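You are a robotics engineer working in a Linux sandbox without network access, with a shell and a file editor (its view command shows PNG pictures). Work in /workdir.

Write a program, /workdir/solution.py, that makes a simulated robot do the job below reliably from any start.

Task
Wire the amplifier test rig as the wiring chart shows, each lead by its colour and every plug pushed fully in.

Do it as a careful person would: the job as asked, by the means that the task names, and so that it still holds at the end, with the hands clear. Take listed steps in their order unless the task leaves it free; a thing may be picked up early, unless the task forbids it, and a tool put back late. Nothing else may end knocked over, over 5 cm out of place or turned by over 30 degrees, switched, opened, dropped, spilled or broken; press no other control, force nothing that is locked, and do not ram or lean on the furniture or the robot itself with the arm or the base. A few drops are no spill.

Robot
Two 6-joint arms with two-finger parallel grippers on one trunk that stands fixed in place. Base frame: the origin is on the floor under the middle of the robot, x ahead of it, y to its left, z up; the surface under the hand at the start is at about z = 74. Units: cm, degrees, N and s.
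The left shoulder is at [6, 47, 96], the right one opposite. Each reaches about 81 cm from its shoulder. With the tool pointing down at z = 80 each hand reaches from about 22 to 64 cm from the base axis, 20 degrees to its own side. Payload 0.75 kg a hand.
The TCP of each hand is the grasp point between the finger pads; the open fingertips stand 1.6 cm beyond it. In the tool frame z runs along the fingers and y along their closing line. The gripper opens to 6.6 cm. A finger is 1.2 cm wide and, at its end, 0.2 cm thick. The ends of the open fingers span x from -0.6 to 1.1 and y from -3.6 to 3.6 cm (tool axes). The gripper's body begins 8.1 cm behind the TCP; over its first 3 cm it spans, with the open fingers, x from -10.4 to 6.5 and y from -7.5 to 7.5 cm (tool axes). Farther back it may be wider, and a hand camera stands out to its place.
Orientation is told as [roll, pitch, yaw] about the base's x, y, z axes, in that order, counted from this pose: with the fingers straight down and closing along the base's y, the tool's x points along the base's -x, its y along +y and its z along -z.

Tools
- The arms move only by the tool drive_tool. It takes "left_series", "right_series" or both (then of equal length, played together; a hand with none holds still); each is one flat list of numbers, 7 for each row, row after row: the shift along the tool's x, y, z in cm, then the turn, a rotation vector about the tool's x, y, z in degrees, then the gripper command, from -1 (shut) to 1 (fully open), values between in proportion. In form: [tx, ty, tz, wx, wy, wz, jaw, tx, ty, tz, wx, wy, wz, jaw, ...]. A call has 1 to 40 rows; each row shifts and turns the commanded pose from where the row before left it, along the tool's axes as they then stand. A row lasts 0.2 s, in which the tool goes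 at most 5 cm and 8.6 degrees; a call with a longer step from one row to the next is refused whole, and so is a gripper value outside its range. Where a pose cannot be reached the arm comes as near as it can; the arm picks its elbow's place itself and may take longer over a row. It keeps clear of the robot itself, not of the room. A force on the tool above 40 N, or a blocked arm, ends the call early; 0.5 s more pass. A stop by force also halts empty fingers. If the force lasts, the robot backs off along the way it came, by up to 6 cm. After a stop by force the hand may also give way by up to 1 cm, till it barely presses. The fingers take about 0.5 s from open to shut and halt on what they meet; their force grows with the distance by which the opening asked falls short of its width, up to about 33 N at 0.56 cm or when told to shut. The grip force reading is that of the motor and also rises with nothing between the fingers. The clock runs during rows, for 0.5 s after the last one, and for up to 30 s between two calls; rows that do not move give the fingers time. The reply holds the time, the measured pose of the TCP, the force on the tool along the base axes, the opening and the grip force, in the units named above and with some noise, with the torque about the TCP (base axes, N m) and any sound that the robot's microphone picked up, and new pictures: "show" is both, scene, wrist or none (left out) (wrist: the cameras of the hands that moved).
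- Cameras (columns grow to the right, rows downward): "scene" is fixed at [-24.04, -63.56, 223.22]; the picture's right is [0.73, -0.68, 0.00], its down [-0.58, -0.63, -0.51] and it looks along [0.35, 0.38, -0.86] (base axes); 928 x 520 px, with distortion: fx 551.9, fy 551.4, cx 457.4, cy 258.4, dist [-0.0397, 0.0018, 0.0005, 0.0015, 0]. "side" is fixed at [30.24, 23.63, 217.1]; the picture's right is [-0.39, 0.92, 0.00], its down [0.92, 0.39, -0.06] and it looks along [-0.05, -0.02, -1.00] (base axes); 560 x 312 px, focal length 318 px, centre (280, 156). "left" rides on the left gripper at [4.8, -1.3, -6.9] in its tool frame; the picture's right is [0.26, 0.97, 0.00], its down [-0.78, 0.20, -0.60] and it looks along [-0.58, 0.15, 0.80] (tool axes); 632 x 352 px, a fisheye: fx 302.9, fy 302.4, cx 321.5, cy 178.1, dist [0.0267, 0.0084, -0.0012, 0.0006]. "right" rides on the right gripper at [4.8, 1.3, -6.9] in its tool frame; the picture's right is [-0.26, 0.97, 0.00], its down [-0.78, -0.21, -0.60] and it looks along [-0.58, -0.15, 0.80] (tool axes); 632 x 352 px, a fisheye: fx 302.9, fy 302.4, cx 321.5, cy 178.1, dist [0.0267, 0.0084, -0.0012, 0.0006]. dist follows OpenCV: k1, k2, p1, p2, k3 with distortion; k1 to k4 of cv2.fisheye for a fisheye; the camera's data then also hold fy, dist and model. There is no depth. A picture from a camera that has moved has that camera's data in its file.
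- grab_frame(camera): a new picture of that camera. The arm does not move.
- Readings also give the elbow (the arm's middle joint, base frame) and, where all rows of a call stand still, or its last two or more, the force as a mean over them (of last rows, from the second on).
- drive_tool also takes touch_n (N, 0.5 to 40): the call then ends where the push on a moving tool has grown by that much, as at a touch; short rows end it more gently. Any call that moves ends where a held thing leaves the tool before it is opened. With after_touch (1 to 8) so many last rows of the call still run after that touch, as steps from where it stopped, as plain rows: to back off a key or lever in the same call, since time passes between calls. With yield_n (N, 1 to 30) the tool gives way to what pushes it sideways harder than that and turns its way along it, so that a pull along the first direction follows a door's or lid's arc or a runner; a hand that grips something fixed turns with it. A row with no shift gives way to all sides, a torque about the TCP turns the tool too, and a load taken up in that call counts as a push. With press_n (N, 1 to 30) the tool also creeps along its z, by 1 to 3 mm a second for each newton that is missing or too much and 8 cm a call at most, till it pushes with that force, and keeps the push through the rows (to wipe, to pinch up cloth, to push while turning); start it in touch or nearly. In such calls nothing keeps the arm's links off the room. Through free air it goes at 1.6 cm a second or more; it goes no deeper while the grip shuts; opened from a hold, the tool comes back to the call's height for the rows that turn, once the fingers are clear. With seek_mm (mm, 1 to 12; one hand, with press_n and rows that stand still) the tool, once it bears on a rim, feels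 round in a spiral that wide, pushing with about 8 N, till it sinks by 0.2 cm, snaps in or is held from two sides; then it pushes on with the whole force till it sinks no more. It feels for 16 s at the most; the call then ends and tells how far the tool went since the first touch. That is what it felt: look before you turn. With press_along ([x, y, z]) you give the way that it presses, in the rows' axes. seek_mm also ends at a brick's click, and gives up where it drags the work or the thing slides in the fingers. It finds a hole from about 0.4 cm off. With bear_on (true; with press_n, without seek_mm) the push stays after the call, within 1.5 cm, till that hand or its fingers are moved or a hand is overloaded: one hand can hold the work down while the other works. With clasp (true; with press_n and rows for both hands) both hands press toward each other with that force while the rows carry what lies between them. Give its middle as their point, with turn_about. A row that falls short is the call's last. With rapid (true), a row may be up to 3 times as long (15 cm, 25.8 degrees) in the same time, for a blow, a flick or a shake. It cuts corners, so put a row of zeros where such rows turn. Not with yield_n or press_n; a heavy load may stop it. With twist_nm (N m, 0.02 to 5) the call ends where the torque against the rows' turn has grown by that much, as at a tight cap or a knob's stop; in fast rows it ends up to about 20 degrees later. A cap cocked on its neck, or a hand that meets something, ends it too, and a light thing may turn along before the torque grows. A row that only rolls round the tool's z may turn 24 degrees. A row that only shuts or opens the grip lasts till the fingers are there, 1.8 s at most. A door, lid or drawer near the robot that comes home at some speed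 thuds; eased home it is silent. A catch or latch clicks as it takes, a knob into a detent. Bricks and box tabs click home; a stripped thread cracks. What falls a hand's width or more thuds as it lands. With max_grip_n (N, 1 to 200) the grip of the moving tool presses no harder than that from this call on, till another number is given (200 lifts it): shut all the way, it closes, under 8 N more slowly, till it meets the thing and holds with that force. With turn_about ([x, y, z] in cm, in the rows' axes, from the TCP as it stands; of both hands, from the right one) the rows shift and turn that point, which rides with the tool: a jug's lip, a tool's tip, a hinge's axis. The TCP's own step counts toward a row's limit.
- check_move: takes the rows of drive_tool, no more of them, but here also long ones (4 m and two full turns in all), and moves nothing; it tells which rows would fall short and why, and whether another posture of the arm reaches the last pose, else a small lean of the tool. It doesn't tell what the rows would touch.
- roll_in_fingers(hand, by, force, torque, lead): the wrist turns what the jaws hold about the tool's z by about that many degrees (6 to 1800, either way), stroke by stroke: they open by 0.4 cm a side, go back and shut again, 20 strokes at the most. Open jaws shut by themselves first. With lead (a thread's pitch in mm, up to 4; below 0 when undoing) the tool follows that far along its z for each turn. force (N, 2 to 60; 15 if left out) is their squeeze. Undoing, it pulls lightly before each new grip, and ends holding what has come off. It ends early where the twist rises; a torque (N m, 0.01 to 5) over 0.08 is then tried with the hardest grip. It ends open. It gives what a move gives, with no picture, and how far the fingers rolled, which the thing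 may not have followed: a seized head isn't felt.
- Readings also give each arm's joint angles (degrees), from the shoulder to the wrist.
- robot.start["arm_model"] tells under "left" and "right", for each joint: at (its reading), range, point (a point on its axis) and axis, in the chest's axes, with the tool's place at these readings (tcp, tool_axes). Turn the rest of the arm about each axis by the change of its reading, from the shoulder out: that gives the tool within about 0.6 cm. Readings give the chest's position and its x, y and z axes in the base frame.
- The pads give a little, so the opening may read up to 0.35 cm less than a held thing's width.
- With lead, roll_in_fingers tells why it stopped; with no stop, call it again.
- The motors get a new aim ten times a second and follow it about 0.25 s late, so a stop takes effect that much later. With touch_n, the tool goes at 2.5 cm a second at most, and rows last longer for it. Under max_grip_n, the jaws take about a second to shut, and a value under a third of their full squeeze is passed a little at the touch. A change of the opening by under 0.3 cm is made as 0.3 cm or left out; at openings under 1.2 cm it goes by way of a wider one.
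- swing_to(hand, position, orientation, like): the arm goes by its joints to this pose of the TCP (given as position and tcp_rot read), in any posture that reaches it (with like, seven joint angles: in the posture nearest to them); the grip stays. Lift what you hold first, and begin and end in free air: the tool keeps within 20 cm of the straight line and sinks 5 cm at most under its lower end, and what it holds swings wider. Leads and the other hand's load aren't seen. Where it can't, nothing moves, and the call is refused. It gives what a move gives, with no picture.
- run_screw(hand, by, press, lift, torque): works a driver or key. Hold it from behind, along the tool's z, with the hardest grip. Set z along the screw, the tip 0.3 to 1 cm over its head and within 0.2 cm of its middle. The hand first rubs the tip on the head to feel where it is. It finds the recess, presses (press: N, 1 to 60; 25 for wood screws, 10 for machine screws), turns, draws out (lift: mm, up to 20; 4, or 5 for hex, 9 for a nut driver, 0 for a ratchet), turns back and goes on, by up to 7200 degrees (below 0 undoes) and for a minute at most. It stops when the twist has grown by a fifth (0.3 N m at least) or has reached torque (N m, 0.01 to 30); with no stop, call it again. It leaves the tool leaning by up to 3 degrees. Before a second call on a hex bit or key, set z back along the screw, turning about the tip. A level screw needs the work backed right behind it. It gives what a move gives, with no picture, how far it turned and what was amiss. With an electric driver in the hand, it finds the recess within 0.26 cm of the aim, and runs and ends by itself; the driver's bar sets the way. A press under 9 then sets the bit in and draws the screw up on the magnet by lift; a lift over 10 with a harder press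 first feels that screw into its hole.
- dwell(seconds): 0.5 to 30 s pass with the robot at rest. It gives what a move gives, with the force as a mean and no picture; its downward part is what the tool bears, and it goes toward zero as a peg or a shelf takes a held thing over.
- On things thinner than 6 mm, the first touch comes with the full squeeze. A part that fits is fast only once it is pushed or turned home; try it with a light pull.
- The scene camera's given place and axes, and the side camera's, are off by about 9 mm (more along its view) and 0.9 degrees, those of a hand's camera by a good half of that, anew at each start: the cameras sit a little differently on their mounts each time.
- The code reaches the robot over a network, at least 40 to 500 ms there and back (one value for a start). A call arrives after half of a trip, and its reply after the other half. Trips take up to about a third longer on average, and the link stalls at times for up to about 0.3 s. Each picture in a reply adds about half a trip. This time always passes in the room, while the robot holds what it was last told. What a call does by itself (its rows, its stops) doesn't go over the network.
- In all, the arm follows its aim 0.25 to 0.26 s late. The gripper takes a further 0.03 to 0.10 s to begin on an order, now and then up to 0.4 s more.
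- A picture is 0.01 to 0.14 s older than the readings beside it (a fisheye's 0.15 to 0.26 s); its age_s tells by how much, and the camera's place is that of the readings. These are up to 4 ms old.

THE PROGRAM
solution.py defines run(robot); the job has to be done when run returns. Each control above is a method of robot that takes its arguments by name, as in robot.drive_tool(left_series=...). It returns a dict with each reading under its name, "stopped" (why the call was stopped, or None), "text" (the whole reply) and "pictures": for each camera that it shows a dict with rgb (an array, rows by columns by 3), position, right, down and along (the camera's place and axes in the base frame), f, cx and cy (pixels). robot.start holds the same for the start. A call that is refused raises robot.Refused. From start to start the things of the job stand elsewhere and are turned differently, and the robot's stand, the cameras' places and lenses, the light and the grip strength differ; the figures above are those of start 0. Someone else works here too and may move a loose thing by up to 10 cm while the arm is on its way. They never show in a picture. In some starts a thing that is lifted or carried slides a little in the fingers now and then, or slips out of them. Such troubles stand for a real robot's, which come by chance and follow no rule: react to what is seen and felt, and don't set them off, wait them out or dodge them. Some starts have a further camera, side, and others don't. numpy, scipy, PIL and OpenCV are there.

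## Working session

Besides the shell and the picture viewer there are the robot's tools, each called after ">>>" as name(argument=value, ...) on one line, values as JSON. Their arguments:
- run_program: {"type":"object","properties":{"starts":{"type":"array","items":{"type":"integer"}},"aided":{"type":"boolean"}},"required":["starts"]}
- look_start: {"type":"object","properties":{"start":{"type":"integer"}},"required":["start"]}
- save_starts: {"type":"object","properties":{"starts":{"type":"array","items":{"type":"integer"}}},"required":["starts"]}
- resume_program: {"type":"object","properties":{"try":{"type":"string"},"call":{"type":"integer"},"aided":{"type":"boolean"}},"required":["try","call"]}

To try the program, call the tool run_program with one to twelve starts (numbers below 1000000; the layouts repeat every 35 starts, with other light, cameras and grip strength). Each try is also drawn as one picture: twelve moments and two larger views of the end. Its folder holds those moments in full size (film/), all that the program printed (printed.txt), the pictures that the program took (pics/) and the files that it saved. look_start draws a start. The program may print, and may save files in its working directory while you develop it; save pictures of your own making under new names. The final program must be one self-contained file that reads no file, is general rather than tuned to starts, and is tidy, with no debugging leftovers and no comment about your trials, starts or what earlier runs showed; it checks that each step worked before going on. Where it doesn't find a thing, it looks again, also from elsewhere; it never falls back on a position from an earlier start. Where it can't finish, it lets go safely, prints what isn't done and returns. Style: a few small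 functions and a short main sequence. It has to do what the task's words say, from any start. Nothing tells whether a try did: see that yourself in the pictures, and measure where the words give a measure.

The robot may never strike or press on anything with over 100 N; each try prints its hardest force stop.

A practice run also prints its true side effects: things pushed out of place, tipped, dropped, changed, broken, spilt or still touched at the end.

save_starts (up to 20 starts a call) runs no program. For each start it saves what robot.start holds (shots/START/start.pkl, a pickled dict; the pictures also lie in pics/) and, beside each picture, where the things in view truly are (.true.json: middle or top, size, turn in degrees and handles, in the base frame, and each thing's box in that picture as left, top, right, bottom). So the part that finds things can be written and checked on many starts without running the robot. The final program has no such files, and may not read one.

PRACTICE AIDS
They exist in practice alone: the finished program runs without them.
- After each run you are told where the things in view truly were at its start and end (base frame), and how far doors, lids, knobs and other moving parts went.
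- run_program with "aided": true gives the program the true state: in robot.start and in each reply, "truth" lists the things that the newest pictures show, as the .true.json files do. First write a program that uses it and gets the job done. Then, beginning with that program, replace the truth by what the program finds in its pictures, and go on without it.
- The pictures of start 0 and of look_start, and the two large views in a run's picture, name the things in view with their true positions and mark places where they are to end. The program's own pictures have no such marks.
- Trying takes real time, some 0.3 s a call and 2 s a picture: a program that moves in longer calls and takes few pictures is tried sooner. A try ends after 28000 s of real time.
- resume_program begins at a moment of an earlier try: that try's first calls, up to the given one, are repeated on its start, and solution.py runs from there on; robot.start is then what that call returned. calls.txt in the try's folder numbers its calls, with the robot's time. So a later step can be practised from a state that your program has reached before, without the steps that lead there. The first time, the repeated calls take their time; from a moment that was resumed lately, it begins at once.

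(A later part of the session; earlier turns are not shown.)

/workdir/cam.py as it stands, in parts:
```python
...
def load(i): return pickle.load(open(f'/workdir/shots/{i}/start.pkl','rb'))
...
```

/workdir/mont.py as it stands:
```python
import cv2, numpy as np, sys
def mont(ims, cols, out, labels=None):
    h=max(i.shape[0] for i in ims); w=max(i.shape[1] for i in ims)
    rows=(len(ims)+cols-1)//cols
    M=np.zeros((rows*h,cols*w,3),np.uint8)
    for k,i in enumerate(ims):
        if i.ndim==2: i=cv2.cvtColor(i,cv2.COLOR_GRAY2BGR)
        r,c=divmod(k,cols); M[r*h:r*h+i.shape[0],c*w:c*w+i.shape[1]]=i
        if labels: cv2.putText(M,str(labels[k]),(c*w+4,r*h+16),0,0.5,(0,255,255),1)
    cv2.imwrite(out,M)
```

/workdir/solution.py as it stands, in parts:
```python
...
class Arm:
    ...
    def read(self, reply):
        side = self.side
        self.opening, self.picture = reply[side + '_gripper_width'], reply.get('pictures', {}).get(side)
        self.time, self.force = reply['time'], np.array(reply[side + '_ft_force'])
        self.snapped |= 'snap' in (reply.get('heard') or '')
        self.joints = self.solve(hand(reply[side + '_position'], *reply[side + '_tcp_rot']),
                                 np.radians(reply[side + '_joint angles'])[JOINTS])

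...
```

>>> run_program(starts=[116,117,118,119,120,121,122,123,124,125,126,127], aided=false)

```text
start 116: the program ran to its end; ended at 1032 s after 577 calls; force stops 1, the hardest at 40 N; side effects: none; picture: runs/052_start116/film.png
truly, at the start (base frame, cm): patch lead middle [43.0, 65.9, 74.2]; banana plug middle [37.2, 56.1, 74.6], turned 159.0 degrees; banana plug middle [40.7, 54.8, 74.6], turned 159.0 degrees; patch lead middle [17.8, 75.7, 74.2]; banana plug middle [22.3, 65.3, 74.6], turned -147.0 degrees; banana plug middle [25.4, 67.4, 74.6], turned -147.0 degrees; patch lead middle [46.1, 76.5, 74.3]; banana plug middle [39.9, 67.0, 74.6], turned 157.0 degrees; banana plug middle [43.4, 65.4, 74.6], turned 157.0 degrees; patch lead middle [25.1, -69.8, 74.3]; jack plug middle [21.4, -59.2, 74.6], turned 10.0 degrees; jack plug middle [25.1, -58.6, 74.6], turned 9.0 degrees; patch lead middle [27.7, -68.4, 74.4]; banana plug middle [29.0, -56.1, 74.6], turned -15.0 degrees; banana plug middle [33.3, -59.6, 74.6], turned -12.0 degrees; patch lead middle [38.5, -71.3, 74.2]
truly, at the end (base frame, cm): patch lead middle [34.9, 24.8, 75.9]; banana plug middle [45.6, 20.1, 78.3], turned -90.0 degrees; banana plug middle [45.7, 29.4, 78.3], turned -90.0 degrees; patch lead middle [35.9, 13.3, 76.3]; banana plug middle [45.5, 8.7, 78.3], turned -90.0 degrees; banana plug middle [45.6, 16.1, 78.3], turned -90.0 degrees; patch lead middle [39.3, 19.2, 78.0]; banana plug middle [45.6, 5.1, 78.3], turned -91.0 degrees; banana plug middle [45.6, 33.8, 78.3], turned -90.0 degrees; patch lead middle [37.7, -7.0, 76.1]; jack plug middle [45.4, 0.9, 78.3], turned -90.0 degrees; jack plug middle [45.4, -15.1, 78.3], turned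 -90.0 degrees; patch lead middle [37.2, -14.3, 76.8]; banana plug middle [45.4, -25.4, 78.3], turned -91.0 degrees; banana plug middle [45.5, -3.3, 78.3], turned -90.0 degrees; patch lead middle [37.2, -18.1, 76.8]

start 117: the program ran to its end; ended at 1041 s after 528 calls; force stops 1, the hardest at 40 N; side effects: none; picture: runs/052_start117/film.png
truly, at the start (base frame, cm): patch lead middle [30.4, 62.2, 74.2]; banana plug middle [24.1, 52.7, 74.6], turned 156.0 degrees; banana plug middle [27.6, 51.2, 74.6], turned 156.0 degrees; patch lead middle [22.7, 71.0, 74.2]; banana plug middle [19.5, 60.1, 74.6], turned 173.0 degrees; banana plug middle [23.2, 59.6, 74.6], turned 173.0 degrees; patch lead middle [44.3, 67.3, 74.2]; banana plug middle [37.3, 58.3, 74.6], turned 151.0 degrees; banana plug middle [40.6, 56.5, 74.6], turned 151.0 degrees; patch lead middle [27.3, -78.5, 74.2]; jack plug middle [22.3, -68.4, 74.6], turned 17.0 degrees; jack plug middle [26.0, -67.3, 74.6], turned 17.0 degrees; patch lead middle [28.1, -71.4, 74.7]; banana plug middle [29.6, -60.2, 74.6], turned -18.0 degrees; banana plug middle [33.2, -61.3, 74.6], turned -18.0 degrees; patch lead middle [38.5, -76.3, 74.2]
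truly, at the end (base frame, cm): patch lead middle [35.1, 20.1, 75.9]; banana plug middle [45.7, 15.5, 78.3], turned -91.0 degrees; banana plug middle [45.8, 24.8, 78.3], turned -91.0 degrees; patch lead middle [35.9, 9.1, 76.4]; banana plug middle [45.6, 4.1, 78.3], turned -90.0 degrees; banana plug middle [45.6, 11.5, 78.3], turned -91.0 degrees; patch lead middle [38.5, 14.8, 77.5]; banana plug middle [45.8, 29.2, 78.3], turned -90.0 degrees; banana plug middle [45.5, 0.5, 78.3], turned -91.0 degrees; patch lead middle [35.8, -12.8, 76.9]; jack plug middle [45.2, -19.7, 78.3], turned -91.0 degrees; jack plug middle [45.4, -3.7, 78.3], turned -90.0 degrees; patch lead middle [37.9, -18.5, 77.0]; banana plug middle [45.1, -30.0, 78.3], turned -91.0 degrees; banana plug middle [45.4, -7.9, 78.3], turned -90.0 degrees; patch lead middle [37.8, -22.5, 76.6]

start 118: the program ran to its end; ended at 987 s after 560 calls; force stops 1, the hardest at 40 N; side effects: none; picture: runs/052_start118/film.png
truly, at the start (base frame, cm): patch lead middle [40.4, 61.4, 74.2]; banana plug middle [36.1, 50.9, 74.6], turned 167.0 degrees; banana plug middle [39.8, 50.1, 74.6], turned 167.0 degrees; patch lead middle [22.6, 66.8, 74.2]; banana plug middle [25.0, 55.7, 74.6], turned -158.0 degrees; banana plug middle [28.6, 57.1, 74.6], turned -158.0 degrees; patch lead middle [46.4, 70.1, 74.2]; banana plug middle [44.7, 58.8, 74.6], turned -179.0 degrees; banana plug middle [48.5, 58.9, 74.6], turned -179.0 degrees; patch lead middle [30.3, -74.1, 74.2]; jack plug middle [27.9, -63.9, 74.6], turned 18.0 degrees; jack plug middle [31.5, -62.7, 74.6], turned 18.0 degrees; patch lead middle [33.0, -80.1, 74.4]; banana plug middle [33.1, -69.5, 74.6], turned -9.0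 degrees; banana plug middle [36.9, -70.2, 74.6], turned -9.0 degrees; patch lead middle [36.3, -74.5, 74.2]
truly, at the end (base frame, cm): patch lead middle [40.2, 19.9, 75.8]; banana plug middle [50.8, 15.3, 78.3], turned -91.0 degrees; banana plug middle [50.9, 24.6, 78.3], turned -91.0 degrees; patch lead middle [40.6, 7.8, 76.0]; banana plug middle [50.7, 11.2, 78.3], turned -91.0 degrees; banana plug middle [50.6, 3.9, 78.3], turned -91.0 degrees; patch lead middle [43.5, 14.6, 77.4]; banana plug middle [50.9, 28.9, 78.3], turned -90.0 degrees; banana plug middle [50.6, 0.3, 78.3], turned -91.0 degrees; patch lead middle [41.8, -12.1, 76.3]; jack plug middle [50.2, -19.9, 78.3], turned -91.0 degrees; jack plug middle [50.4, -4.0, 78.3], turned -90.0 degrees; patch lead middle [43.4, -20.1, 77.2]; banana plug middle [50.1, -30.2, 78.3], turned -91.0 degrees; banana plug middle [50.5, -8.2, 78.3], turned -90.0 degrees; patch lead middle [42.4, -22.7, 76.8]

start 119: the program ran to its end; ended at 1073 s after 610 calls; force stops 2, the hardest at 40 N; side effects: none; picture: runs/052_start119/film.png
truly, at the start (base frame, cm): patch lead middle [34.5, 77.1, 74.4]; banana plug middle [37.9, 66.2, 74.6], turned -151.0 degrees; banana plug middle [41.2, 68.1, 74.6], turned -159.0 degrees; patch lead middle [31.0, 84.0, 74.3]; banana plug middle [31.2, 72.6, 74.6], turned -174.0 degrees; banana plug middle [35.4, 73.6, 74.6], turned -163.0 degrees; patch lead middle [46.7, 88.6, 74.2]; banana plug middle [40.2, 79.3, 74.6], turned 154.0 degrees; banana plug middle [43.6, 77.7, 74.6], turned 154.0 degrees; patch lead middle [34.6, -55.8, 74.2]; jack plug middle [34.3, -46.5, 74.6], turned 21.0 degrees; jack plug middle [37.9, -45.1, 74.6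], turned 21.0 degrees; patch lead middle [22.3, -52.3, 74.2]; banana plug middle [25.1, -41.2, 74.6], turned -24.0 degrees; banana plug middle [28.6, -42.8, 74.6], turned -24.0 degrees; patch lead middle [35.4, -63.9, 74.2]
truly, at the end (base frame, cm): patch lead middle [39.7, 35.1, 75.9]; banana plug middle [50.3, 30.8, 78.3], turned -90.0 degrees; banana plug middle [50.4, 40.1, 78.3], turned -90.0 degrees; patch lead middle [40.3, 23.3, 76.0]; banana plug middle [50.3, 26.8, 78.3], turned -90.0 degrees; banana plug middle [50.3, 19.4, 78.3], turned -91.0 degrees; patch lead middle [43.3, 30.1, 77.5]; banana plug middle [50.4, 44.5, 78.4], turned -90.0 degrees; banana plug middle [50.4, 15.8, 78.3], turned -91.0 degrees; patch lead middle [42.1, 3.3, 76.2]; jack plug middle [50.2, -4.4, 78.3], turned -91.0 degrees; jack plug middle [50.2, 11.6, 78.3], turned -90.0 degrees; patch lead middle [42.6, -3.6, 76.4]; banana plug middle [50.2, -14.7, 78.3], turned -91.0 degrees; banana plug middle [50.3, 7.4, 78.3], turned -90.0 degrees; patch lead middle [42.4, -7.4, 76.7]

start 120: the program ran to its end; ended at 1008 s after 514 calls; force stops 1, the hardest at 40 N; side effects: none; picture: runs/052_start120/film.png
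truly, at the start (base frame, cm): patch lead middle [30.4, 60.5, 74.2]; banana plug middle [34.5, 49.9, 74.6], turned -149.0 degrees; banana plug middle [37.8, 51.8, 74.6], turned -149.0 degrees; patch lead middle [21.8, 73.6, 74.2]; banana plug middle [19.4, 62.5, 74.6], turned 178.0 degrees; banana plug middle [23.2, 62.3, 74.6], turned 178.0 degrees; patch lead middle [34.5, 75.5, 74.2]; banana plug middle [39.7, 65.3, 74.6], turned -143.0 degrees; banana plug middle [42.7, 67.6, 74.6], turned -143.0 degrees; patch lead middle [25.7, -65.0, 74.2]; jack plug middle [28.6, -56.3, 74.6], turned 4.0 degrees; jack plug middle [32.4, -56.1, 74.6], turned 4.0 degrees; patch lead middle [30.7, -74.4, 74.2]; banana plug middle [28.4, -63.9, 74.6], turned 5.0 degrees; banana plug middle [32.2, -63.6, 74.6], turned 5.0 degrees; patch lead middle [39.9, -72.3, 74.2]
truly, at the end (base frame, cm): patch lead middle [35.0, 24.5, 75.9]; banana plug middle [45.7, 20.4, 78.3], turned -90.0 degrees; banana plug middle [45.7, 29.7, 78.3], turned -90.0 degrees; patch lead middle [36.0, 13.7, 76.4]; banana plug middle [45.7, 9.0, 78.3], turned -90.0 degrees; banana plug middle [45.7, 16.4, 78.3], turned -90.0 degrees; patch lead middle [38.8, 19.7, 77.6]; banana plug middle [45.7, 34.1, 78.3], turned -89.0 degrees; banana plug middle [45.6, 5.5, 78.3], turned -90.0 degrees; patch lead middle [37.1, -6.6, 76.4]; jack plug middle [45.5, -14.7, 78.3], turned -90.0 degrees; jack plug middle [45.5, 1.2, 78.3], turned -89.0 degrees; patch lead middle [38.4, -14.8, 77.1]; banana plug middle [45.6, -25.0, 78.3], turned -90.0 degrees; banana plug middle [45.7, -3.0, 78.3], turned -90.0 degrees; patch lead middle [37.2, -17.7, 76.8]

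start 121: the program ran to its end; ended at 911 s after 539 calls; force stops 1, the hardest at 40 N; side effects: none; picture: runs/052_start121/film.png
truly, at the start (base frame, cm): patch lead middle [28.4, 56.5, 74.5]; banana plug middle [31.6, 45.9, 74.6], turned -157.0 degrees; banana plug middle [35.1, 47.3, 74.6], turned -157.0 degrees; patch lead middle [34.4, 71.6, 74.2]; banana plug middle [27.4, 62.6, 74.6], turned 152.0 degrees; banana plug middle [30.7, 60.8, 74.6], turned 152.0 degrees; patch lead middle [43.1, 69.6, 74.2]; banana plug middle [39.1, 58.9, 74.6], turned 169.0 degrees; banana plug middle [42.9, 58.2, 74.6], turned 169.0 degrees; patch lead middle [25.5, -70.6, 74.2]; jack plug middle [24.2, -59.4, 74.6], turned -3.0 degrees; jack plug middle [28.0, -59.6, 74.6], turned -3.0 degrees; patch lead middle [35.3, -79.9, 74.3]; banana plug middle [33.7, -69.4, 74.6], turned -1.0 degrees; banana plug middle [37.5, -69.5, 74.6], turned -1.0 degrees; patch lead middle [40.0, -73.9, 74.2]
truly, at the end (base frame, cm): patch lead middle [39.9, 19.1, 76.0]; banana plug middle [50.6, 15.0, 78.3], turned -90.0 degrees; banana plug middle [50.6, 24.3, 78.3], turned -90.0 degrees; patch lead middle [40.5, 7.7, 76.0]; banana plug middle [50.5, 11.0, 78.3], turned -90.0 degrees; banana plug middle [50.4, 3.6, 78.3], turned -91.0 degrees; patch lead middle [43.4, 14.3, 77.2]; banana plug middle [50.6, 28.6, 78.3], turned -90.0 degrees; banana plug middle [50.4, 0.0, 78.3], turned -91.0 degrees; patch lead middle [41.7, -12.1, 76.2]; jack plug middle [50.2, -20.2, 78.3], turned -91.0 degrees; jack plug middle [50.3, -4.3, 78.3], turned -90.0 degrees; patch lead middle [42.2, -19.7, 77.5]; banana plug middle [50.2, -30.5, 78.3], turned -91.0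 degrees; banana plug middle [50.4, -8.4, 78.3], turned -90.0 degrees; patch lead middle [42.8, -23.2, 76.6]

start 122: the program ran to its end; ended at 1244 s after 653 calls; force stops 2, the hardest at 40 N; side effects: none; picture: runs/052_start122/film.png
truly, at the start (base frame, cm): patch lead middle [38.1, 82.3, 74.2]; banana plug middle [34.3, 71.6, 74.6], turned 170.0 degrees; banana plug middle [38.0, 70.9, 74.6], turned 170.0 degrees; patch lead middle [32.2, 71.3, 74.2]; banana plug middle [35.9, 62.2, 74.6], turned -173.0 degrees; banana plug middle [39.6, 62.6, 74.6], turned -173.0 degrees; patch lead middle [45.1, 79.1, 74.2]; banana plug middle [43.9, 67.8, 74.6], turned -176.0 degrees; banana plug middle [47.7, 68.0, 74.6], turned -176.0 degrees; patch lead middle [29.1, -63.3, 74.2]; jack plug middle [25.0, -52.8, 74.6], turned 12.0 degrees; jack plug middle [28.7, -52.0, 74.6], turned 12.0 degrees; patch lead middle [37.1, -68.0, 74.2]; banana plug middle [33.2, -57.3, 74.6], turned 11.0 degrees; banana plug middle [36.9, -56.6, 74.6], turned 11.0 degrees; patch lead middle [44.5, -62.6, 74.2]
truly, at the end (base frame, cm): patch lead middle [40.0, 30.5, 75.8]; banana plug middle [50.7, 26.5, 78.3], turned -90.0 degrees; banana plug middle [50.5, 35.8, 78.4], turned -90.0 degrees; patch lead middle [40.8, 17.9, 75.9]; banana plug middle [50.7, 22.5, 78.3], turned -90.0 degrees; banana plug middle [50.7, 15.1, 78.3], turned -90.0 degrees; patch lead middle [43.8, 25.7, 77.6]; banana plug middle [50.6, 40.2, 78.4], turned -89.0 degrees; banana plug middle [50.7, 11.5, 78.3], turned -90.0 degrees; patch lead middle [42.2, -0.7, 76.1]; jack plug middle [50.8, -8.7, 78.3], turned -90.0 degrees; jack plug middle [50.7, 7.3, 78.3],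 turned -89.0 degrees; patch lead middle [42.9, -8.0, 76.6]; banana plug middle [50.9, -19.0, 78.3], turned -90.0 degrees; banana plug middle [50.8, 3.1, 78.3], turned -89.0 degrees; patch lead middle [42.7, -11.9, 76.8]

start 123: the program ran to its end; ended at 791 s after 483 calls; force stops 1, the hardest at 40 N; side effects: none; picture: runs/052_start123/film.png
truly, at the start (base frame, cm): patch lead middle [37.9, 62.1, 74.2]; banana plug middle [40.7, 51.0, 74.6], turned -156.0 degrees; banana plug middle [44.1, 52.6, 74.6], turned -156.0 degrees; patch lead middle [29.2, 67.0, 74.2]; banana plug middle [31.5, 55.9, 74.6], turned -159.0 degrees; banana plug middle [35.0, 57.3, 74.6], turned -159.0 degrees; patch lead middle [49.5, 73.1, 74.2]; banana plug middle [41.9, 64.5, 74.6], turned 148.0 degrees; banana plug middle [45.2, 62.5, 74.6], turned 148.0 degrees; patch lead middle [27.5, -79.9, 74.2]; jack plug middle [25.2, -69.7, 74.6], turned 6.0 degrees; jack plug middle [28.9, -69.3, 74.6], turned 6.0 degrees; patch lead middle [36.6, -79.8, 74.3]; banana plug middle [34.5, -70.4, 74.6], turned 19.0 degrees; banana plug middle [38.1, -69.1, 74.6], turned 19.0 degrees; patch lead middle [41.4, -71.5, 74.2]
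truly, at the end (base frame, cm): patch lead middle [40.1, 20.1, 75.9]; banana plug middle [50.6, 15.4, 78.3], turned -90.0 degrees; banana plug middle [50.8, 24.7, 78.3], turned -90.0 degrees; patch lead middle [40.6, 8.0, 76.0]; banana plug middle [50.7, 11.4, 78.3], turned -90.0 degrees; banana plug middle [50.6, 4.1, 78.3], turned -91.0 degrees; patch lead middle [43.4, 14.8, 77.4]; banana plug middle [50.7, 29.1, 78.3], turned -90.0 degrees; banana plug middle [50.5, 0.5, 78.3], turned -91.0 degrees; patch lead middle [42.5, -12.2, 76.9]; jack plug middle [50.4, -19.7, 78.3], turned -91.0 degrees; jack plug middle [50.5, -3.8, 78.3], turned -90.0 degrees; patch lead middle [42.3, -19.5, 77.2]; banana plug middle [50.4, -30.0, 78.3], turned -91.0 degrees; banana plug middle [50.6, -8.0, 78.3], turned -90.0 degrees; patch lead middle [43.4, -22.4, 76.5]

start 124: the program ran to its end; ended at 889 s after 533 calls; force stops 3, the hardest at 40 N; side effects: none; picture: runs/052_start124/film.png
truly, at the start (base frame, cm): patch lead middle [35.1, 56.2, 74.2]; banana plug middle [36.9, 44.9, 74.6], turned -161.0 degrees; banana plug middle [40.5, 46.1, 74.6], turned -161.0 degrees; patch lead middle [27.0, 59.5, 74.2]; banana plug middle [28.5, 48.3, 74.6], turned -163.0 degrees; banana plug middle [32.1, 49.4, 74.6], turned -163.0 degrees; patch lead middle [41.0, 67.1, 74.2]; banana plug middle [40.3, 55.7, 74.6], turned -174.0 degrees; banana plug middle [44.1, 56.1, 74.6], turned -174.0 degrees; patch lead middle [32.4, -73.5, 74.2]; jack plug middle [35.3, -66.0, 74.6], turned 13.0 degrees; jack plug middle [39.0, -65.2, 74.6], turned 13.0 degrees; patch lead middle [35.9, -84.5, 74.3]; banana plug middle [34.0, -74.1, 74.6], turned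 6.0 degrees; banana plug middle [37.8, -73.7, 74.6], turned 6.0 degrees; patch lead middle [42.8, -83.2, 74.2]
truly, at the end (base frame, cm): patch lead middle [40.0, 14.8, 75.9]; banana plug middle [50.7, 10.2, 78.3], turned -91.0 degrees; banana plug middle [50.7, 19.5, 78.3], turned -91.0 degrees; patch lead middle [40.6, 2.9, 76.0]; banana plug middle [50.7, 6.2, 78.3], turned -90.0 degrees; banana plug middle [50.6, -1.2, 78.3], turned -91.0 degrees; patch lead middle [43.5, 9.6, 77.4]; banana plug middle [50.8, 23.9, 78.4], turned -90.0 degrees; banana plug middle [50.5, -4.8, 78.3], turned -91.0 degrees; patch lead middle [41.9, -16.4, 76.6]; jack plug middle [50.2, -25.0, 78.3], turned -91.0 degrees; jack plug middle [50.4, -9.0, 78.3], turned -90.0 degrees; patch lead middle [43.7, -24.6, 76.8]; banana plug middle [50.1, -35.3, 78.3], turned -91.0 degrees; banana plug middle [50.5, -13.2, 78.3], turned -90.0 degrees; patch lead middle [42.7, -27.8, 76.7]

start 125: the program ran to its end; ended at 809 s after 480 calls; force stops 1, the hardest at 40 N; side effects: none; picture: runs/052_start125/film.png
truly, at the start (base frame, cm): patch lead middle [41.4, 64.1, 74.2]; banana plug middle [37.1, 54.0, 74.6], turned 158.0 degrees; banana plug middle [40.6, 52.6, 74.6], turned 158.0 degrees; patch lead middle [25.2, 64.9, 74.2]; banana plug middle [24.7, 53.5, 74.6], turned -173.0 degrees; banana plug middle [28.4, 54.0, 74.6], turned -173.0 degrees; patch lead middle [46.8, 71.7, 74.2]; banana plug middle [44.4, 60.6, 74.6], turned 178.0 degrees; banana plug middle [48.2, 60.4, 74.6], turned 178.0 degrees; patch lead middle [28.5, -72.7, 74.2]; jack plug middle [24.5, -62.2, 74.6], turned 11.0 degrees; jack plug middle [28.2, -61.5, 74.6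], turned 11.0 degrees; patch lead middle [35.1, -78.3, 74.2]; banana plug middle [32.4, -67.1, 74.6], turned -1.0 degrees; banana plug middle [36.2, -67.2, 74.6], turned -1.0 degrees; patch lead middle [43.1, -74.0, 74.2]
truly, at the end (base frame, cm): patch lead middle [40.3, 18.9, 75.9]; banana plug middle [50.9, 15.0, 78.3], turned -91.0 degrees; banana plug middle [51.0, 24.3, 78.3], turned -91.0 degrees; patch lead middle [40.7, 7.8, 76.0]; banana plug middle [50.8, 11.0, 78.3], turned -91.0 degrees; banana plug middle [50.6, 3.6, 78.3], turned -91.0 degrees; patch lead middle [43.7, 14.4, 77.3]; banana plug middle [51.1, 28.7, 78.4], turned -90.0 degrees; banana plug middle [50.6, 0.0, 78.3], turned -91.0 degrees; patch lead middle [41.7, -12.1, 76.2]; jack plug middle [50.2, -20.2, 78.3], turned -91.0 degrees; jack plug middle [50.5, -4.2, 78.3], turned -90.0 degrees; patch lead middle [42.1, -19.3, 76.9]; banana plug middle [50.0, -30.5, 78.3], turned -91.0 degrees; banana plug middle [50.4, -8.4, 78.3], turned -91.0 degrees; patch lead middle [42.9, -23.0, 76.6]

start 126: the program ran to its end; ended at 1024 s after 567 calls; force stops 0; side effects: none; picture: runs/052_start126/film.png
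truly, at the start (base frame, cm): patch lead middle [44.6, 59.4, 74.2]; banana plug middle [41.5, 48.5, 74.6], turned 174.0 degrees; banana plug middle [45.3, 48.1, 74.6], turned 174.0 degrees; patch lead middle [30.2, 74.4, 74.3]; banana plug middle [26.1, 63.7, 74.6], turned 169.0 degrees; banana plug middle [29.9, 63.1, 74.6], turned 169.0 degrees; patch lead middle [31.6, 61.0, 74.2]; banana plug middle [32.4, 49.7, 74.6], turned -166.0 degrees; banana plug middle [36.1, 50.5, 74.6], turned -166.0 degrees; patch lead middle [27.6, -72.0, 74.2]; jack plug middle [24.9, -61.1, 74.6], turned 4.0 degrees; jack plug middle [28.7, -60.9, 74.6], turned 4.0 degrees; patch lead middle [35.9, -78.9, 74.2]; banana plug middle [34.1, -68.2, 74.6], turned 4.0 degrees; banana plug middle [37.9, -68.0, 74.6], turned 4.0 degrees; patch lead middle [43.5, -76.3, 74.2]
truly, at the end (base frame, cm): patch lead middle [40.3, 19.9, 75.8]; banana plug middle [50.9, 15.1, 78.3], turned -91.0 degrees; banana plug middle [51.0, 24.4, 78.3], turned -91.0 degrees; patch lead middle [40.6, 7.8, 76.0]; banana plug middle [50.8, 11.1, 78.3], turned -91.0 degrees; banana plug middle [50.6, 3.7, 78.3], turned -91.0 degrees; patch lead middle [43.7, 14.5, 77.4]; banana plug middle [51.1, 28.8, 78.3], turned -91.0 degrees; banana plug middle [50.5, 0.1, 78.3], turned -91.0 degrees; patch lead middle [41.6, -11.9, 76.2]; jack plug middle [50.0, -20.1, 78.3], turned -92.0 degrees; jack plug middle [50.4, -4.1, 78.3], turned -91.0 degrees; patch lead middle [42.8, -19.8, 76.8]; banana plug middle [49.9, -30.4, 78.3], turned -92.0 degrees; banana plug middle [50.3, -8.3, 78.3], turned -91.0 degrees; patch lead middle [41.7, -22.9, 76.8]

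start 127: the program ran to its end; ended at 848 s after 509 calls; force stops 1, the hardest at 40 N; side effects: none; picture: runs/052_start127/film.png
truly, at the start (base frame, cm): patch lead middle [26.3, 62.3, 74.2]; banana plug middle [30.6, 51.8, 74.6], turned -148.0 degrees; banana plug middle [33.9, 53.8, 74.6], turned -148.0 degrees; patch lead middle [27.0, 73.8, 74.3]; banana plug middle [26.0, 62.5, 74.6], turned -176.0 degrees; banana plug middle [29.8, 62.7, 74.6], turned -174.0 degrees; patch lead middle [40.0, 75.7, 74.2]; banana plug middle [41.4, 64.4, 74.6], turned -163.0 degrees; banana plug middle [45.1, 65.5, 74.6], turned -163.0 degrees; patch lead middle [20.9, -65.3, 74.2]; jack plug middle [22.3, -54.1, 74.6], turned -17.0 degrees; jack plug middle [26.0, -55.2, 74.6], turned -17.0 degrees; patch lead middle [33.6, -73.2, 74.3]; banana plug middle [29.7, -61.6, 74.6], turned 12.0 degrees; banana plug middle [32.6, -63.2, 74.6], turned 21.0 degrees; patch lead middle [38.9, -71.6, 74.4]
truly, at the end (base frame, cm): patch lead middle [35.0, 25.4, 75.9]; banana plug middle [45.6, 21.1, 78.3], turned -90.0 degrees; banana plug middle [45.7, 30.4, 78.3], turned -90.0 degrees; patch lead middle [35.6, 13.4, 76.0]; banana plug middle [45.7, 17.1, 78.3], turned -90.0 degrees; banana plug middle [45.6, 9.7, 78.3], turned -90.0 degrees; patch lead middle [38.9, 20.3, 77.7]; banana plug middle [45.7, 34.8, 78.4], turned -90.0 degrees; banana plug middle [45.6, 6.1, 78.3], turned -91.0 degrees; patch lead middle [37.4, -6.0, 76.4]; jack plug middle [45.5, 1.9, 78.3], turned -90.0 degrees; jack plug middle [45.5, -14.1, 78.3], turned -90.0 degrees; patch lead middle [38.7, -15.7, 79.1]; banana plug middle [45.5, -24.4, 78.3], turned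 -90.0 degrees; banana plug middle [45.6, -2.3, 78.3], turned -90.0 degrees; patch lead middle [38.5, -17.1, 76.9]
```

```bash
cd /workdir && for n in $(seq 116 127); do echo "$n: [$(cat runs/052_start$n/printed.txt | tr '\n' '|')] snaps: $(grep -c snap runs/052_start$n/calls.txt) pics: $(ls runs/052_start$n/pics | wc -l)"; done; ls runs/052_start116/pics | tail -8; head -5 runs/052_start116/calls.txt; cmp solution.py final_052.py && echo same
```

```text
116: [] snaps: 0 pics: 188
117: [] snaps: 0 pics: 186
118: [] snaps: 0 pics: 194
119: [] snaps: 0 pics: 200
120: [] snaps: 0 pics: 184
121: [] snaps: 0 pics: 186
122: [] snaps: 0 pics: 216
123: [] snaps: 0 pics: 176
124: [] snaps: 0 pics: 186
125: [] snaps: 0 pics: 174
126: [] snaps: 0 pics: 188
127: [] snaps: 0 pics: 178
603_right.json
603_right.png
612_right.json
612_right.png
618_right.json
618_right.png
633_left.json
633_left.png
1 0.8 s swing_to
2 1.8 s swing_to
3 5.1 s drive_tool
4 8.3 s drive_tool
5 17.3 s drive_tool
same
```

View /workdir/runs/052_start122/film.png

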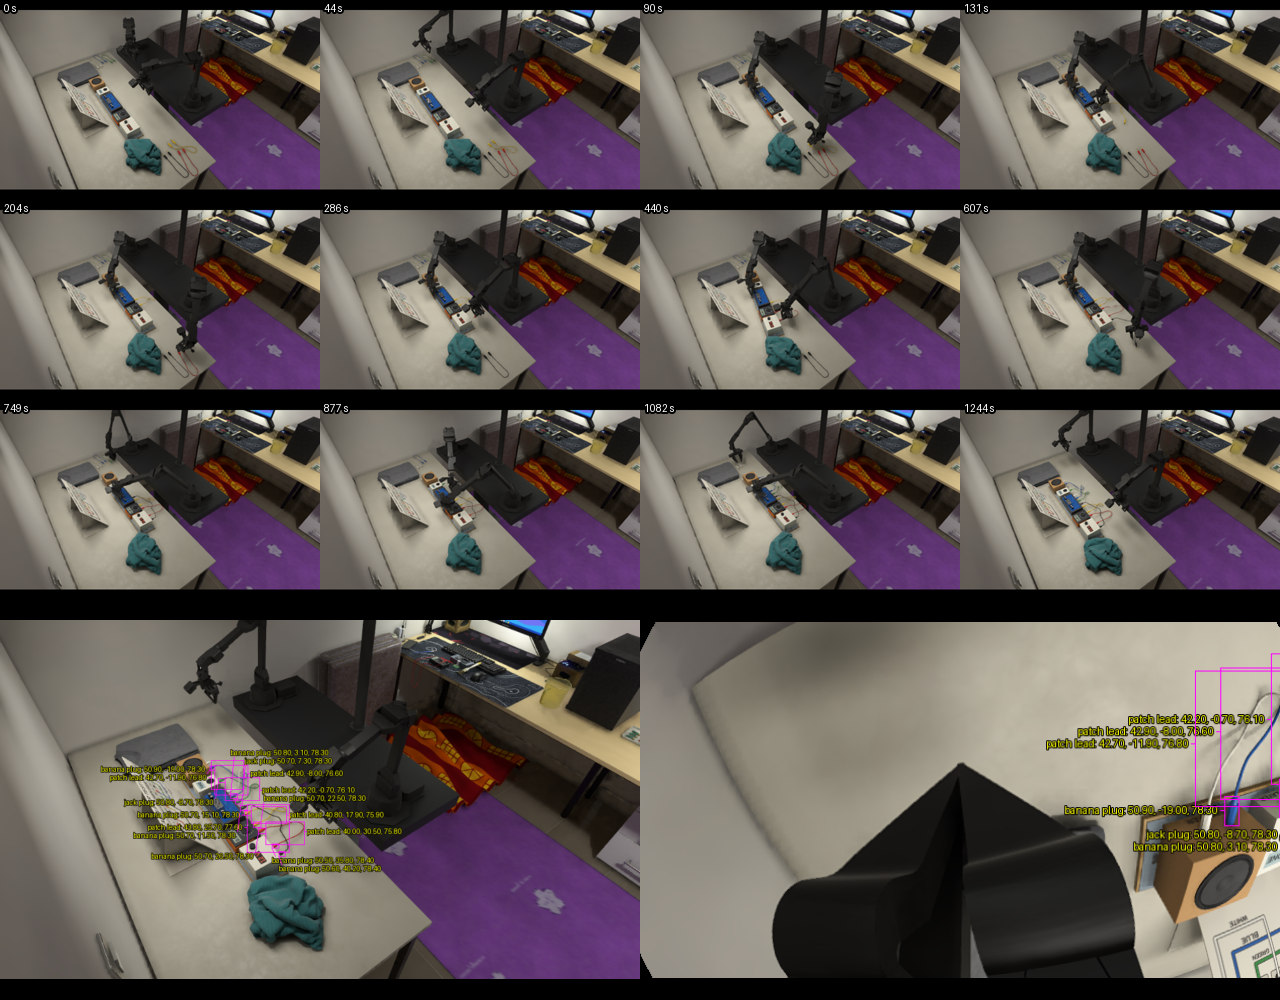

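```bash
cd /workdir && cat > g3.py <<'EOF'
import sys,glob,cv2,numpy as np,json
from mont import mont
run=sys.argv[1]; ims=[];lab=[]
for d in sorted(glob.glob(f'runs/{run}_start*')):
    F=sorted(glob.glob(d+'/pics/*_right.png'),key=lambda f:int(f.split('/')[-1].split('_')[0]))
    best=None
    for f in F[::-1]:
        p=json.load(open(f[:-4]+'.json'))['position']
        if 89<p[2]<95.5: best=f;break
    a=cv2.imread(best)[::-1,::-1][60:,60:]
    ims.append(cv2.resize(np.clip((a/255.)**.8*255,0,255).astype(np.uint8),None,fx=.9,fy=.9,interpolation=cv2.INTER_AREA)); lab.append(d.split('start')[1]+' '+best.split('/')[-1])
mont(ims,3,'v/a.png',lab)
EOF
python g3.py 052; python - <<'EOF'
import numpy as np
E={116:[(45.6,20.1),(45.7,29.4),(45.5,8.7),(45.6,16.1),(45.6,5.1),(45.6,33.8),(45.4,-25.4),(45.5,-3.3),(45.4,.9),(45.4,-15.1)],
117:[(45.7,15.5),(45.8,24.8),(45.6,4.1),(45.6,11.5),(45.8,29.2),(45.5,.5),(45.1,-30),(45.4,-7.9),(45.2,-19.7),(45.4,-3.7)],
118:[(50.8,15.3),(50.9,24.6),(50.7,11.2),(50.6,3.9),(50.9,28.9),(50.6,.3),(50.1,-30.2),(50.5,-8.2),(50.2,-19.9),(50.4,-4)],
119:[(50.3,30.8),(50.4,40.1),(50.3,26.8),(50.3,19.4),(50.4,44.5),(50.4,15.8),(50.2,-14.7),(50.3,7.4),(50.2,-4.4),(50.2,11.6)],
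120:[(45.7,20.4),(45.7,29.7),(45.7,9),(45.7,16.4),(45.7,34.1),(45.6,5.5),(45.6,-25),(45.7,-3),(45.5,-14.7),(45.5,1.2)],
121:[(50.6,15),(50.6,24.3),(50.5,11),(50.4,3.6),(50.6,28.6),(50.4,0),(50.2,-30.5),(50.4,-8.4),(50.2,-20.2),(50.3,-4.3)],
122:[(50.7,26.5),(50.5,35.8),(50.7,22.5),(50.7,15.1),(50.6,40.2),(50.7,11.5),(50.9,-19),(50.8,3.1),(50.8,-8.7),(50.7,7.3)],
123:[(50.6,15.4),(50.8,24.7),(50.7,11.4),(50.6,4.1),(50.7,29.1),(50.5,.5),(50.4,-30),(50.6,-8),(50.4,-19.7),(50.5,-3.8)],
124:[(50.7,10.2),(50.7,19.5),(50.7,6.2),(50.6,-1.2),(50.8,23.9),(50.5,-4.8),(50.1,-35.3),(50.5,-13.2),(50.2,-25),(50.4,-9)],
125:[(50.9,15),(51,24.3),(50.8,11),(50.6,3.6),(51.1,28.7),(50.6,0),(50,-30.5),(50.4,-8.4),(50.2,-20.2),(50.5,-4.2)],
126:[(50.9,15.1),(51,24.4),(50.8,11.1),(50.6,3.7),(51.1,28.8),(50.5,.1),(49.9,-30.4),(50.3,-8.3),(50,-20.1),(50.4,-4.1)],
127:[(45.6,21.1),(45.7,30.4),(45.7,17.1),(45.6,9.7),(45.7,34.8),(45.6,6.1),(45.5,-24.4),(45.6,-2.3),(45.5,1.9),(45.5,-14.1)]}
for n,p in E.items():
    x,y=np.array(p).T; print(n,abs(x-np.polyval(np.polyfit(y,x,1),y)).max().round(2),end='; ')
EOF
```

```text
116 0.1; 117 0.07; 118 0.08; 119 0.11; 120 0.12; 121 0.08; 122 0.09; 123 0.08; 124 0.1; 125 0.05; 126 0.07; 127 0.08; 
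```

View /workdir/v/a.png

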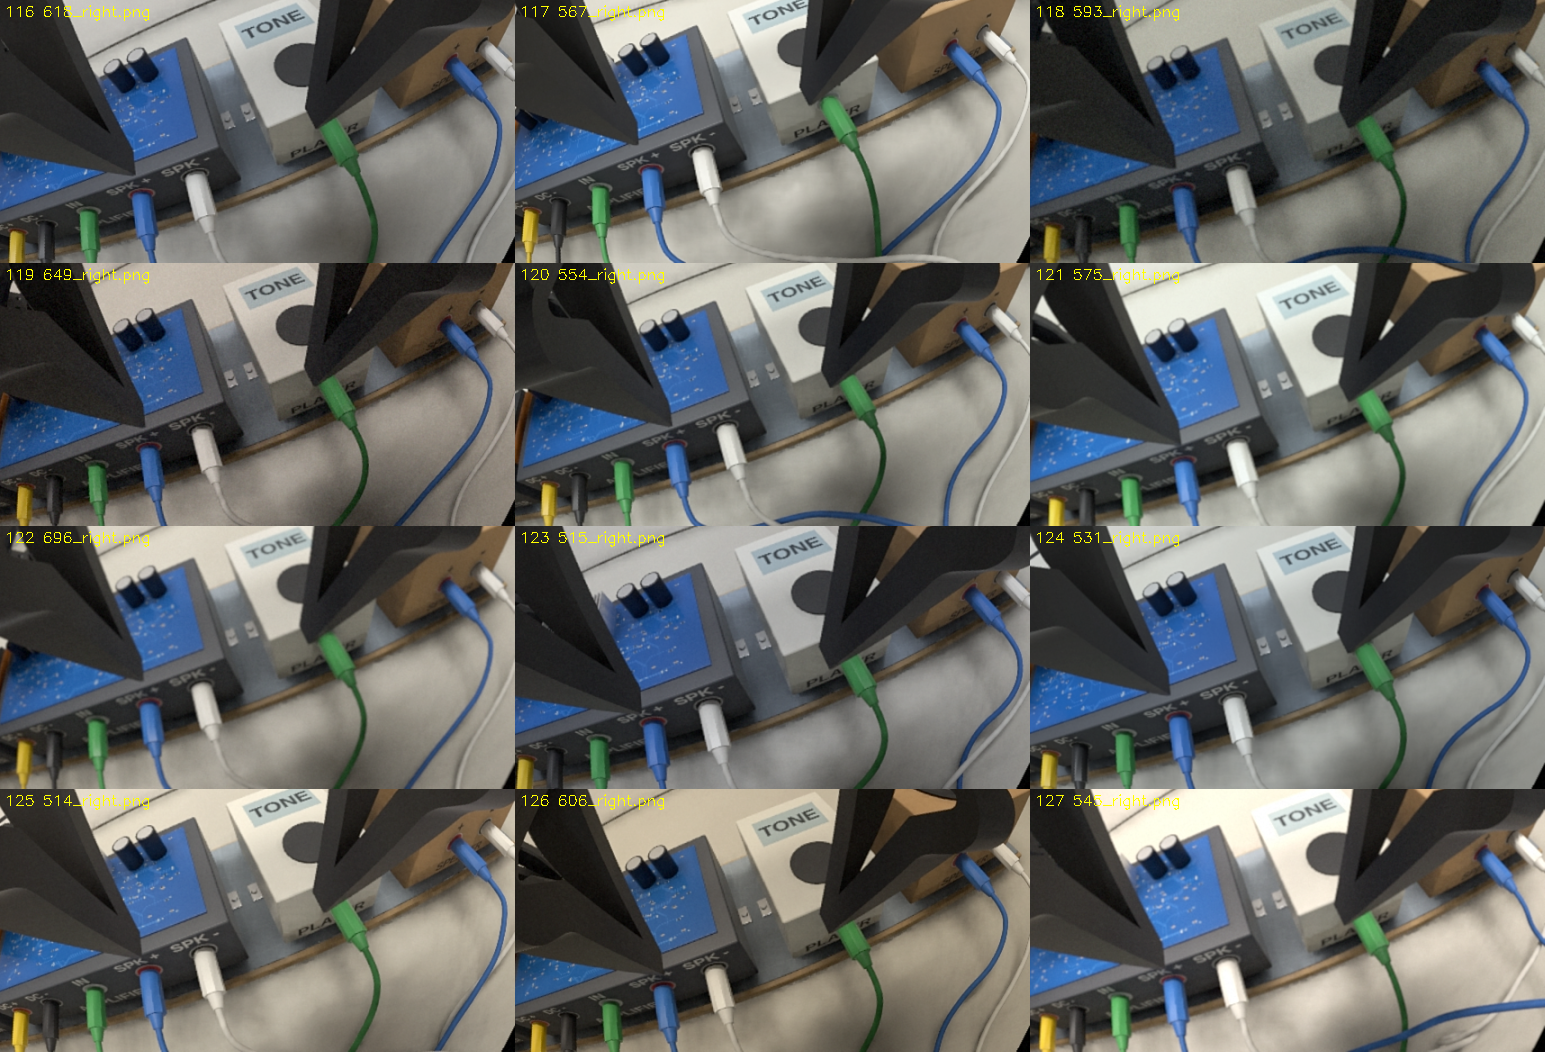

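```bash
cd /workdir; grep -il chart *.py | head; ls runs/052_start116/pics | head -24 | tr '\n' ' '; python - <<'EOF'
import glob,cv2,numpy as np,json
from mont import mont
ims=[];lab=[]
for n in range(116,128):
    best=None
    for f in glob.glob(f'runs/052_start{n}/pics/*_*t.png'):
        j=json.load(open(f[:-4]+'.json')); 
        if 'along' not in j or j['position'][2]<88: continue
        k=int(f.split('/')[-1].split('_')[0])
        if k>24: continue
        y0={116:2,117:-2.5,118:-2.7,119:13,120:2.4,121:-3,122:8.5,123:-2.5,124:-7.8,125:-3,126:-3,127:3}[n]
        d=np.array([72,y0,86])-j['position']; d/=np.linalg.norm(d); s=d@j['along']
        if best is None or s>best[0]: best=(s,f)
    a=cv2.imread(best[1])[::-1,::-1]
    ims.append(cv2.resize(np.clip((a/255.)**.8*255,0,255).astype(np.uint8),None,fx=.8,fy=.8,interpolation=cv2.INTER_AREA)); lab.append(f'{n} '+best[1].split('/')[-1])
mont(ims,3,'v/a.png',lab)
EOF
```

```text
exp_order.py
final_052.py
solution.py
t1.py
000_left.json 000_left.png 000_right.json 000_right.png 000_scene.json 000_scene.png 000_side.json 000_side.png 003_left.json 003_left.png 003_right.json 003_right.png 005_left.json 005_left.png 005_right.json 005_right.png 006_left.json 006_left.png 006_right.json 006_right.png 008_left.json 008_left.png 008_right.json 008_right.png 
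```

View /workdir/v/a.png

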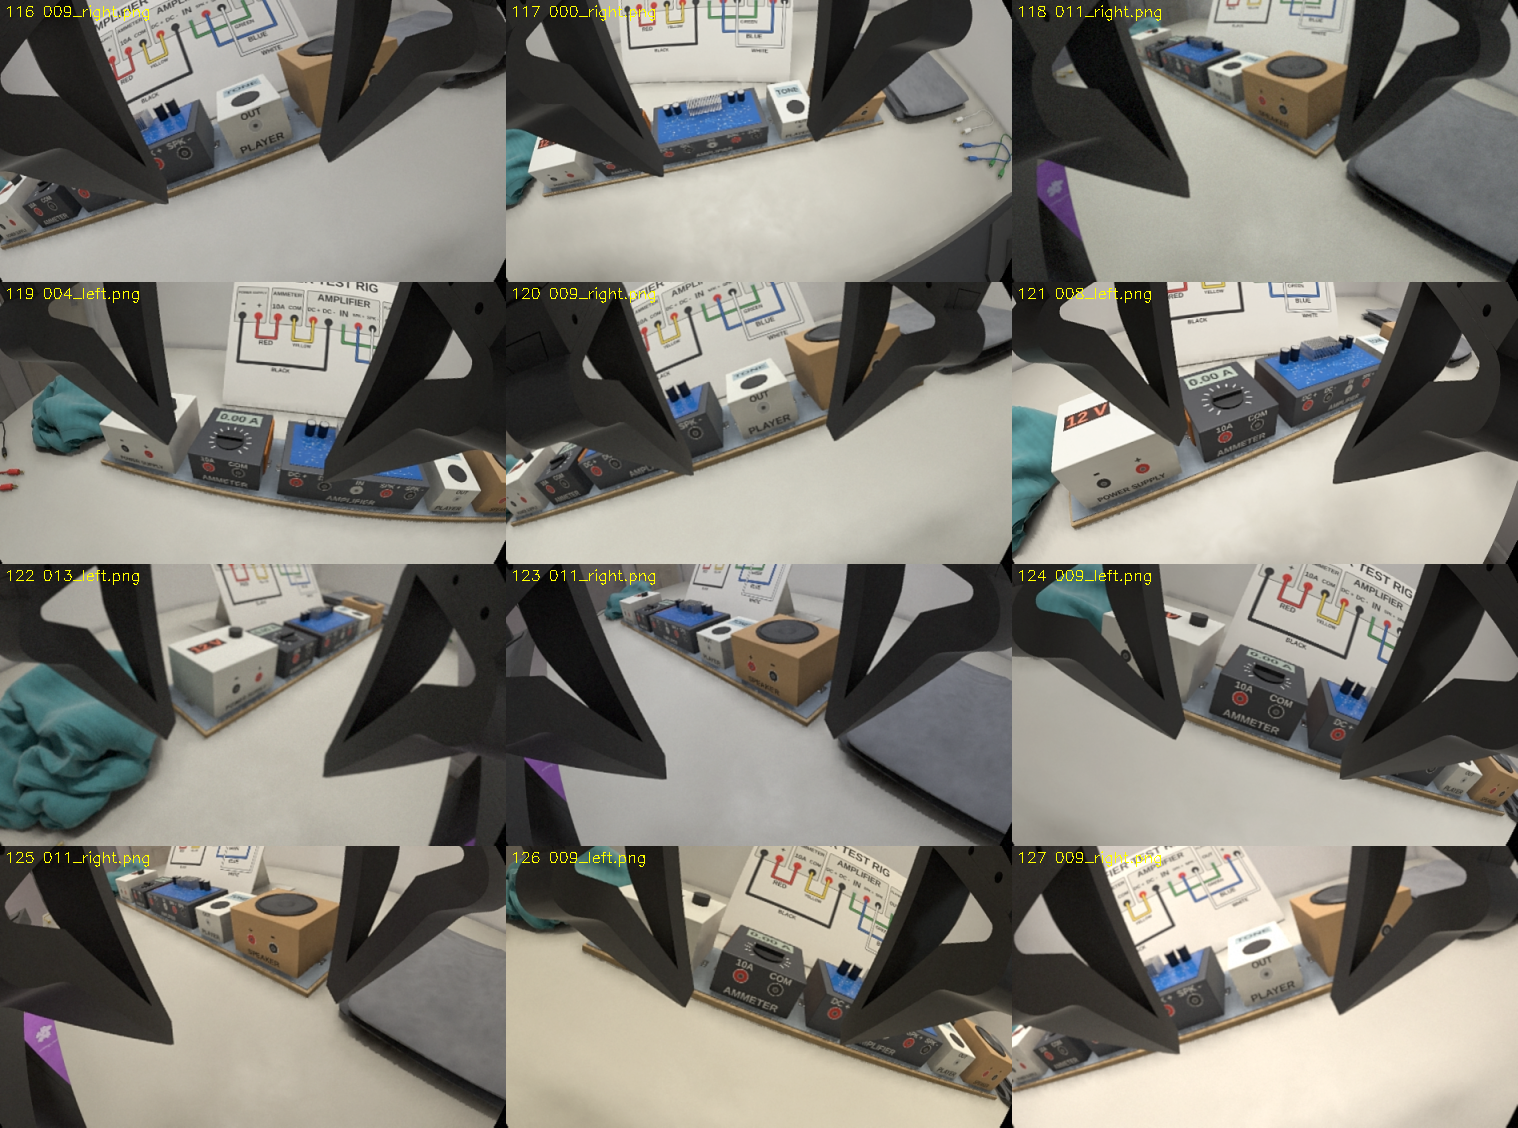

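```bash
cd /workdir && cmp solution.py final_052.py && echo same && wc -l solution.py && python -c "import ast;ast.parse(open('solution.py').read());print('ok')" && ls runs | tail -15
```

```text
same
1227 solution.py
ok
049_start99
050_start99
051_start99
052_start116
052_start117
052_start118
052_start119
052_start120
052_start121
052_start122
052_start123
052_start124
052_start125
052_start126
052_start127
```

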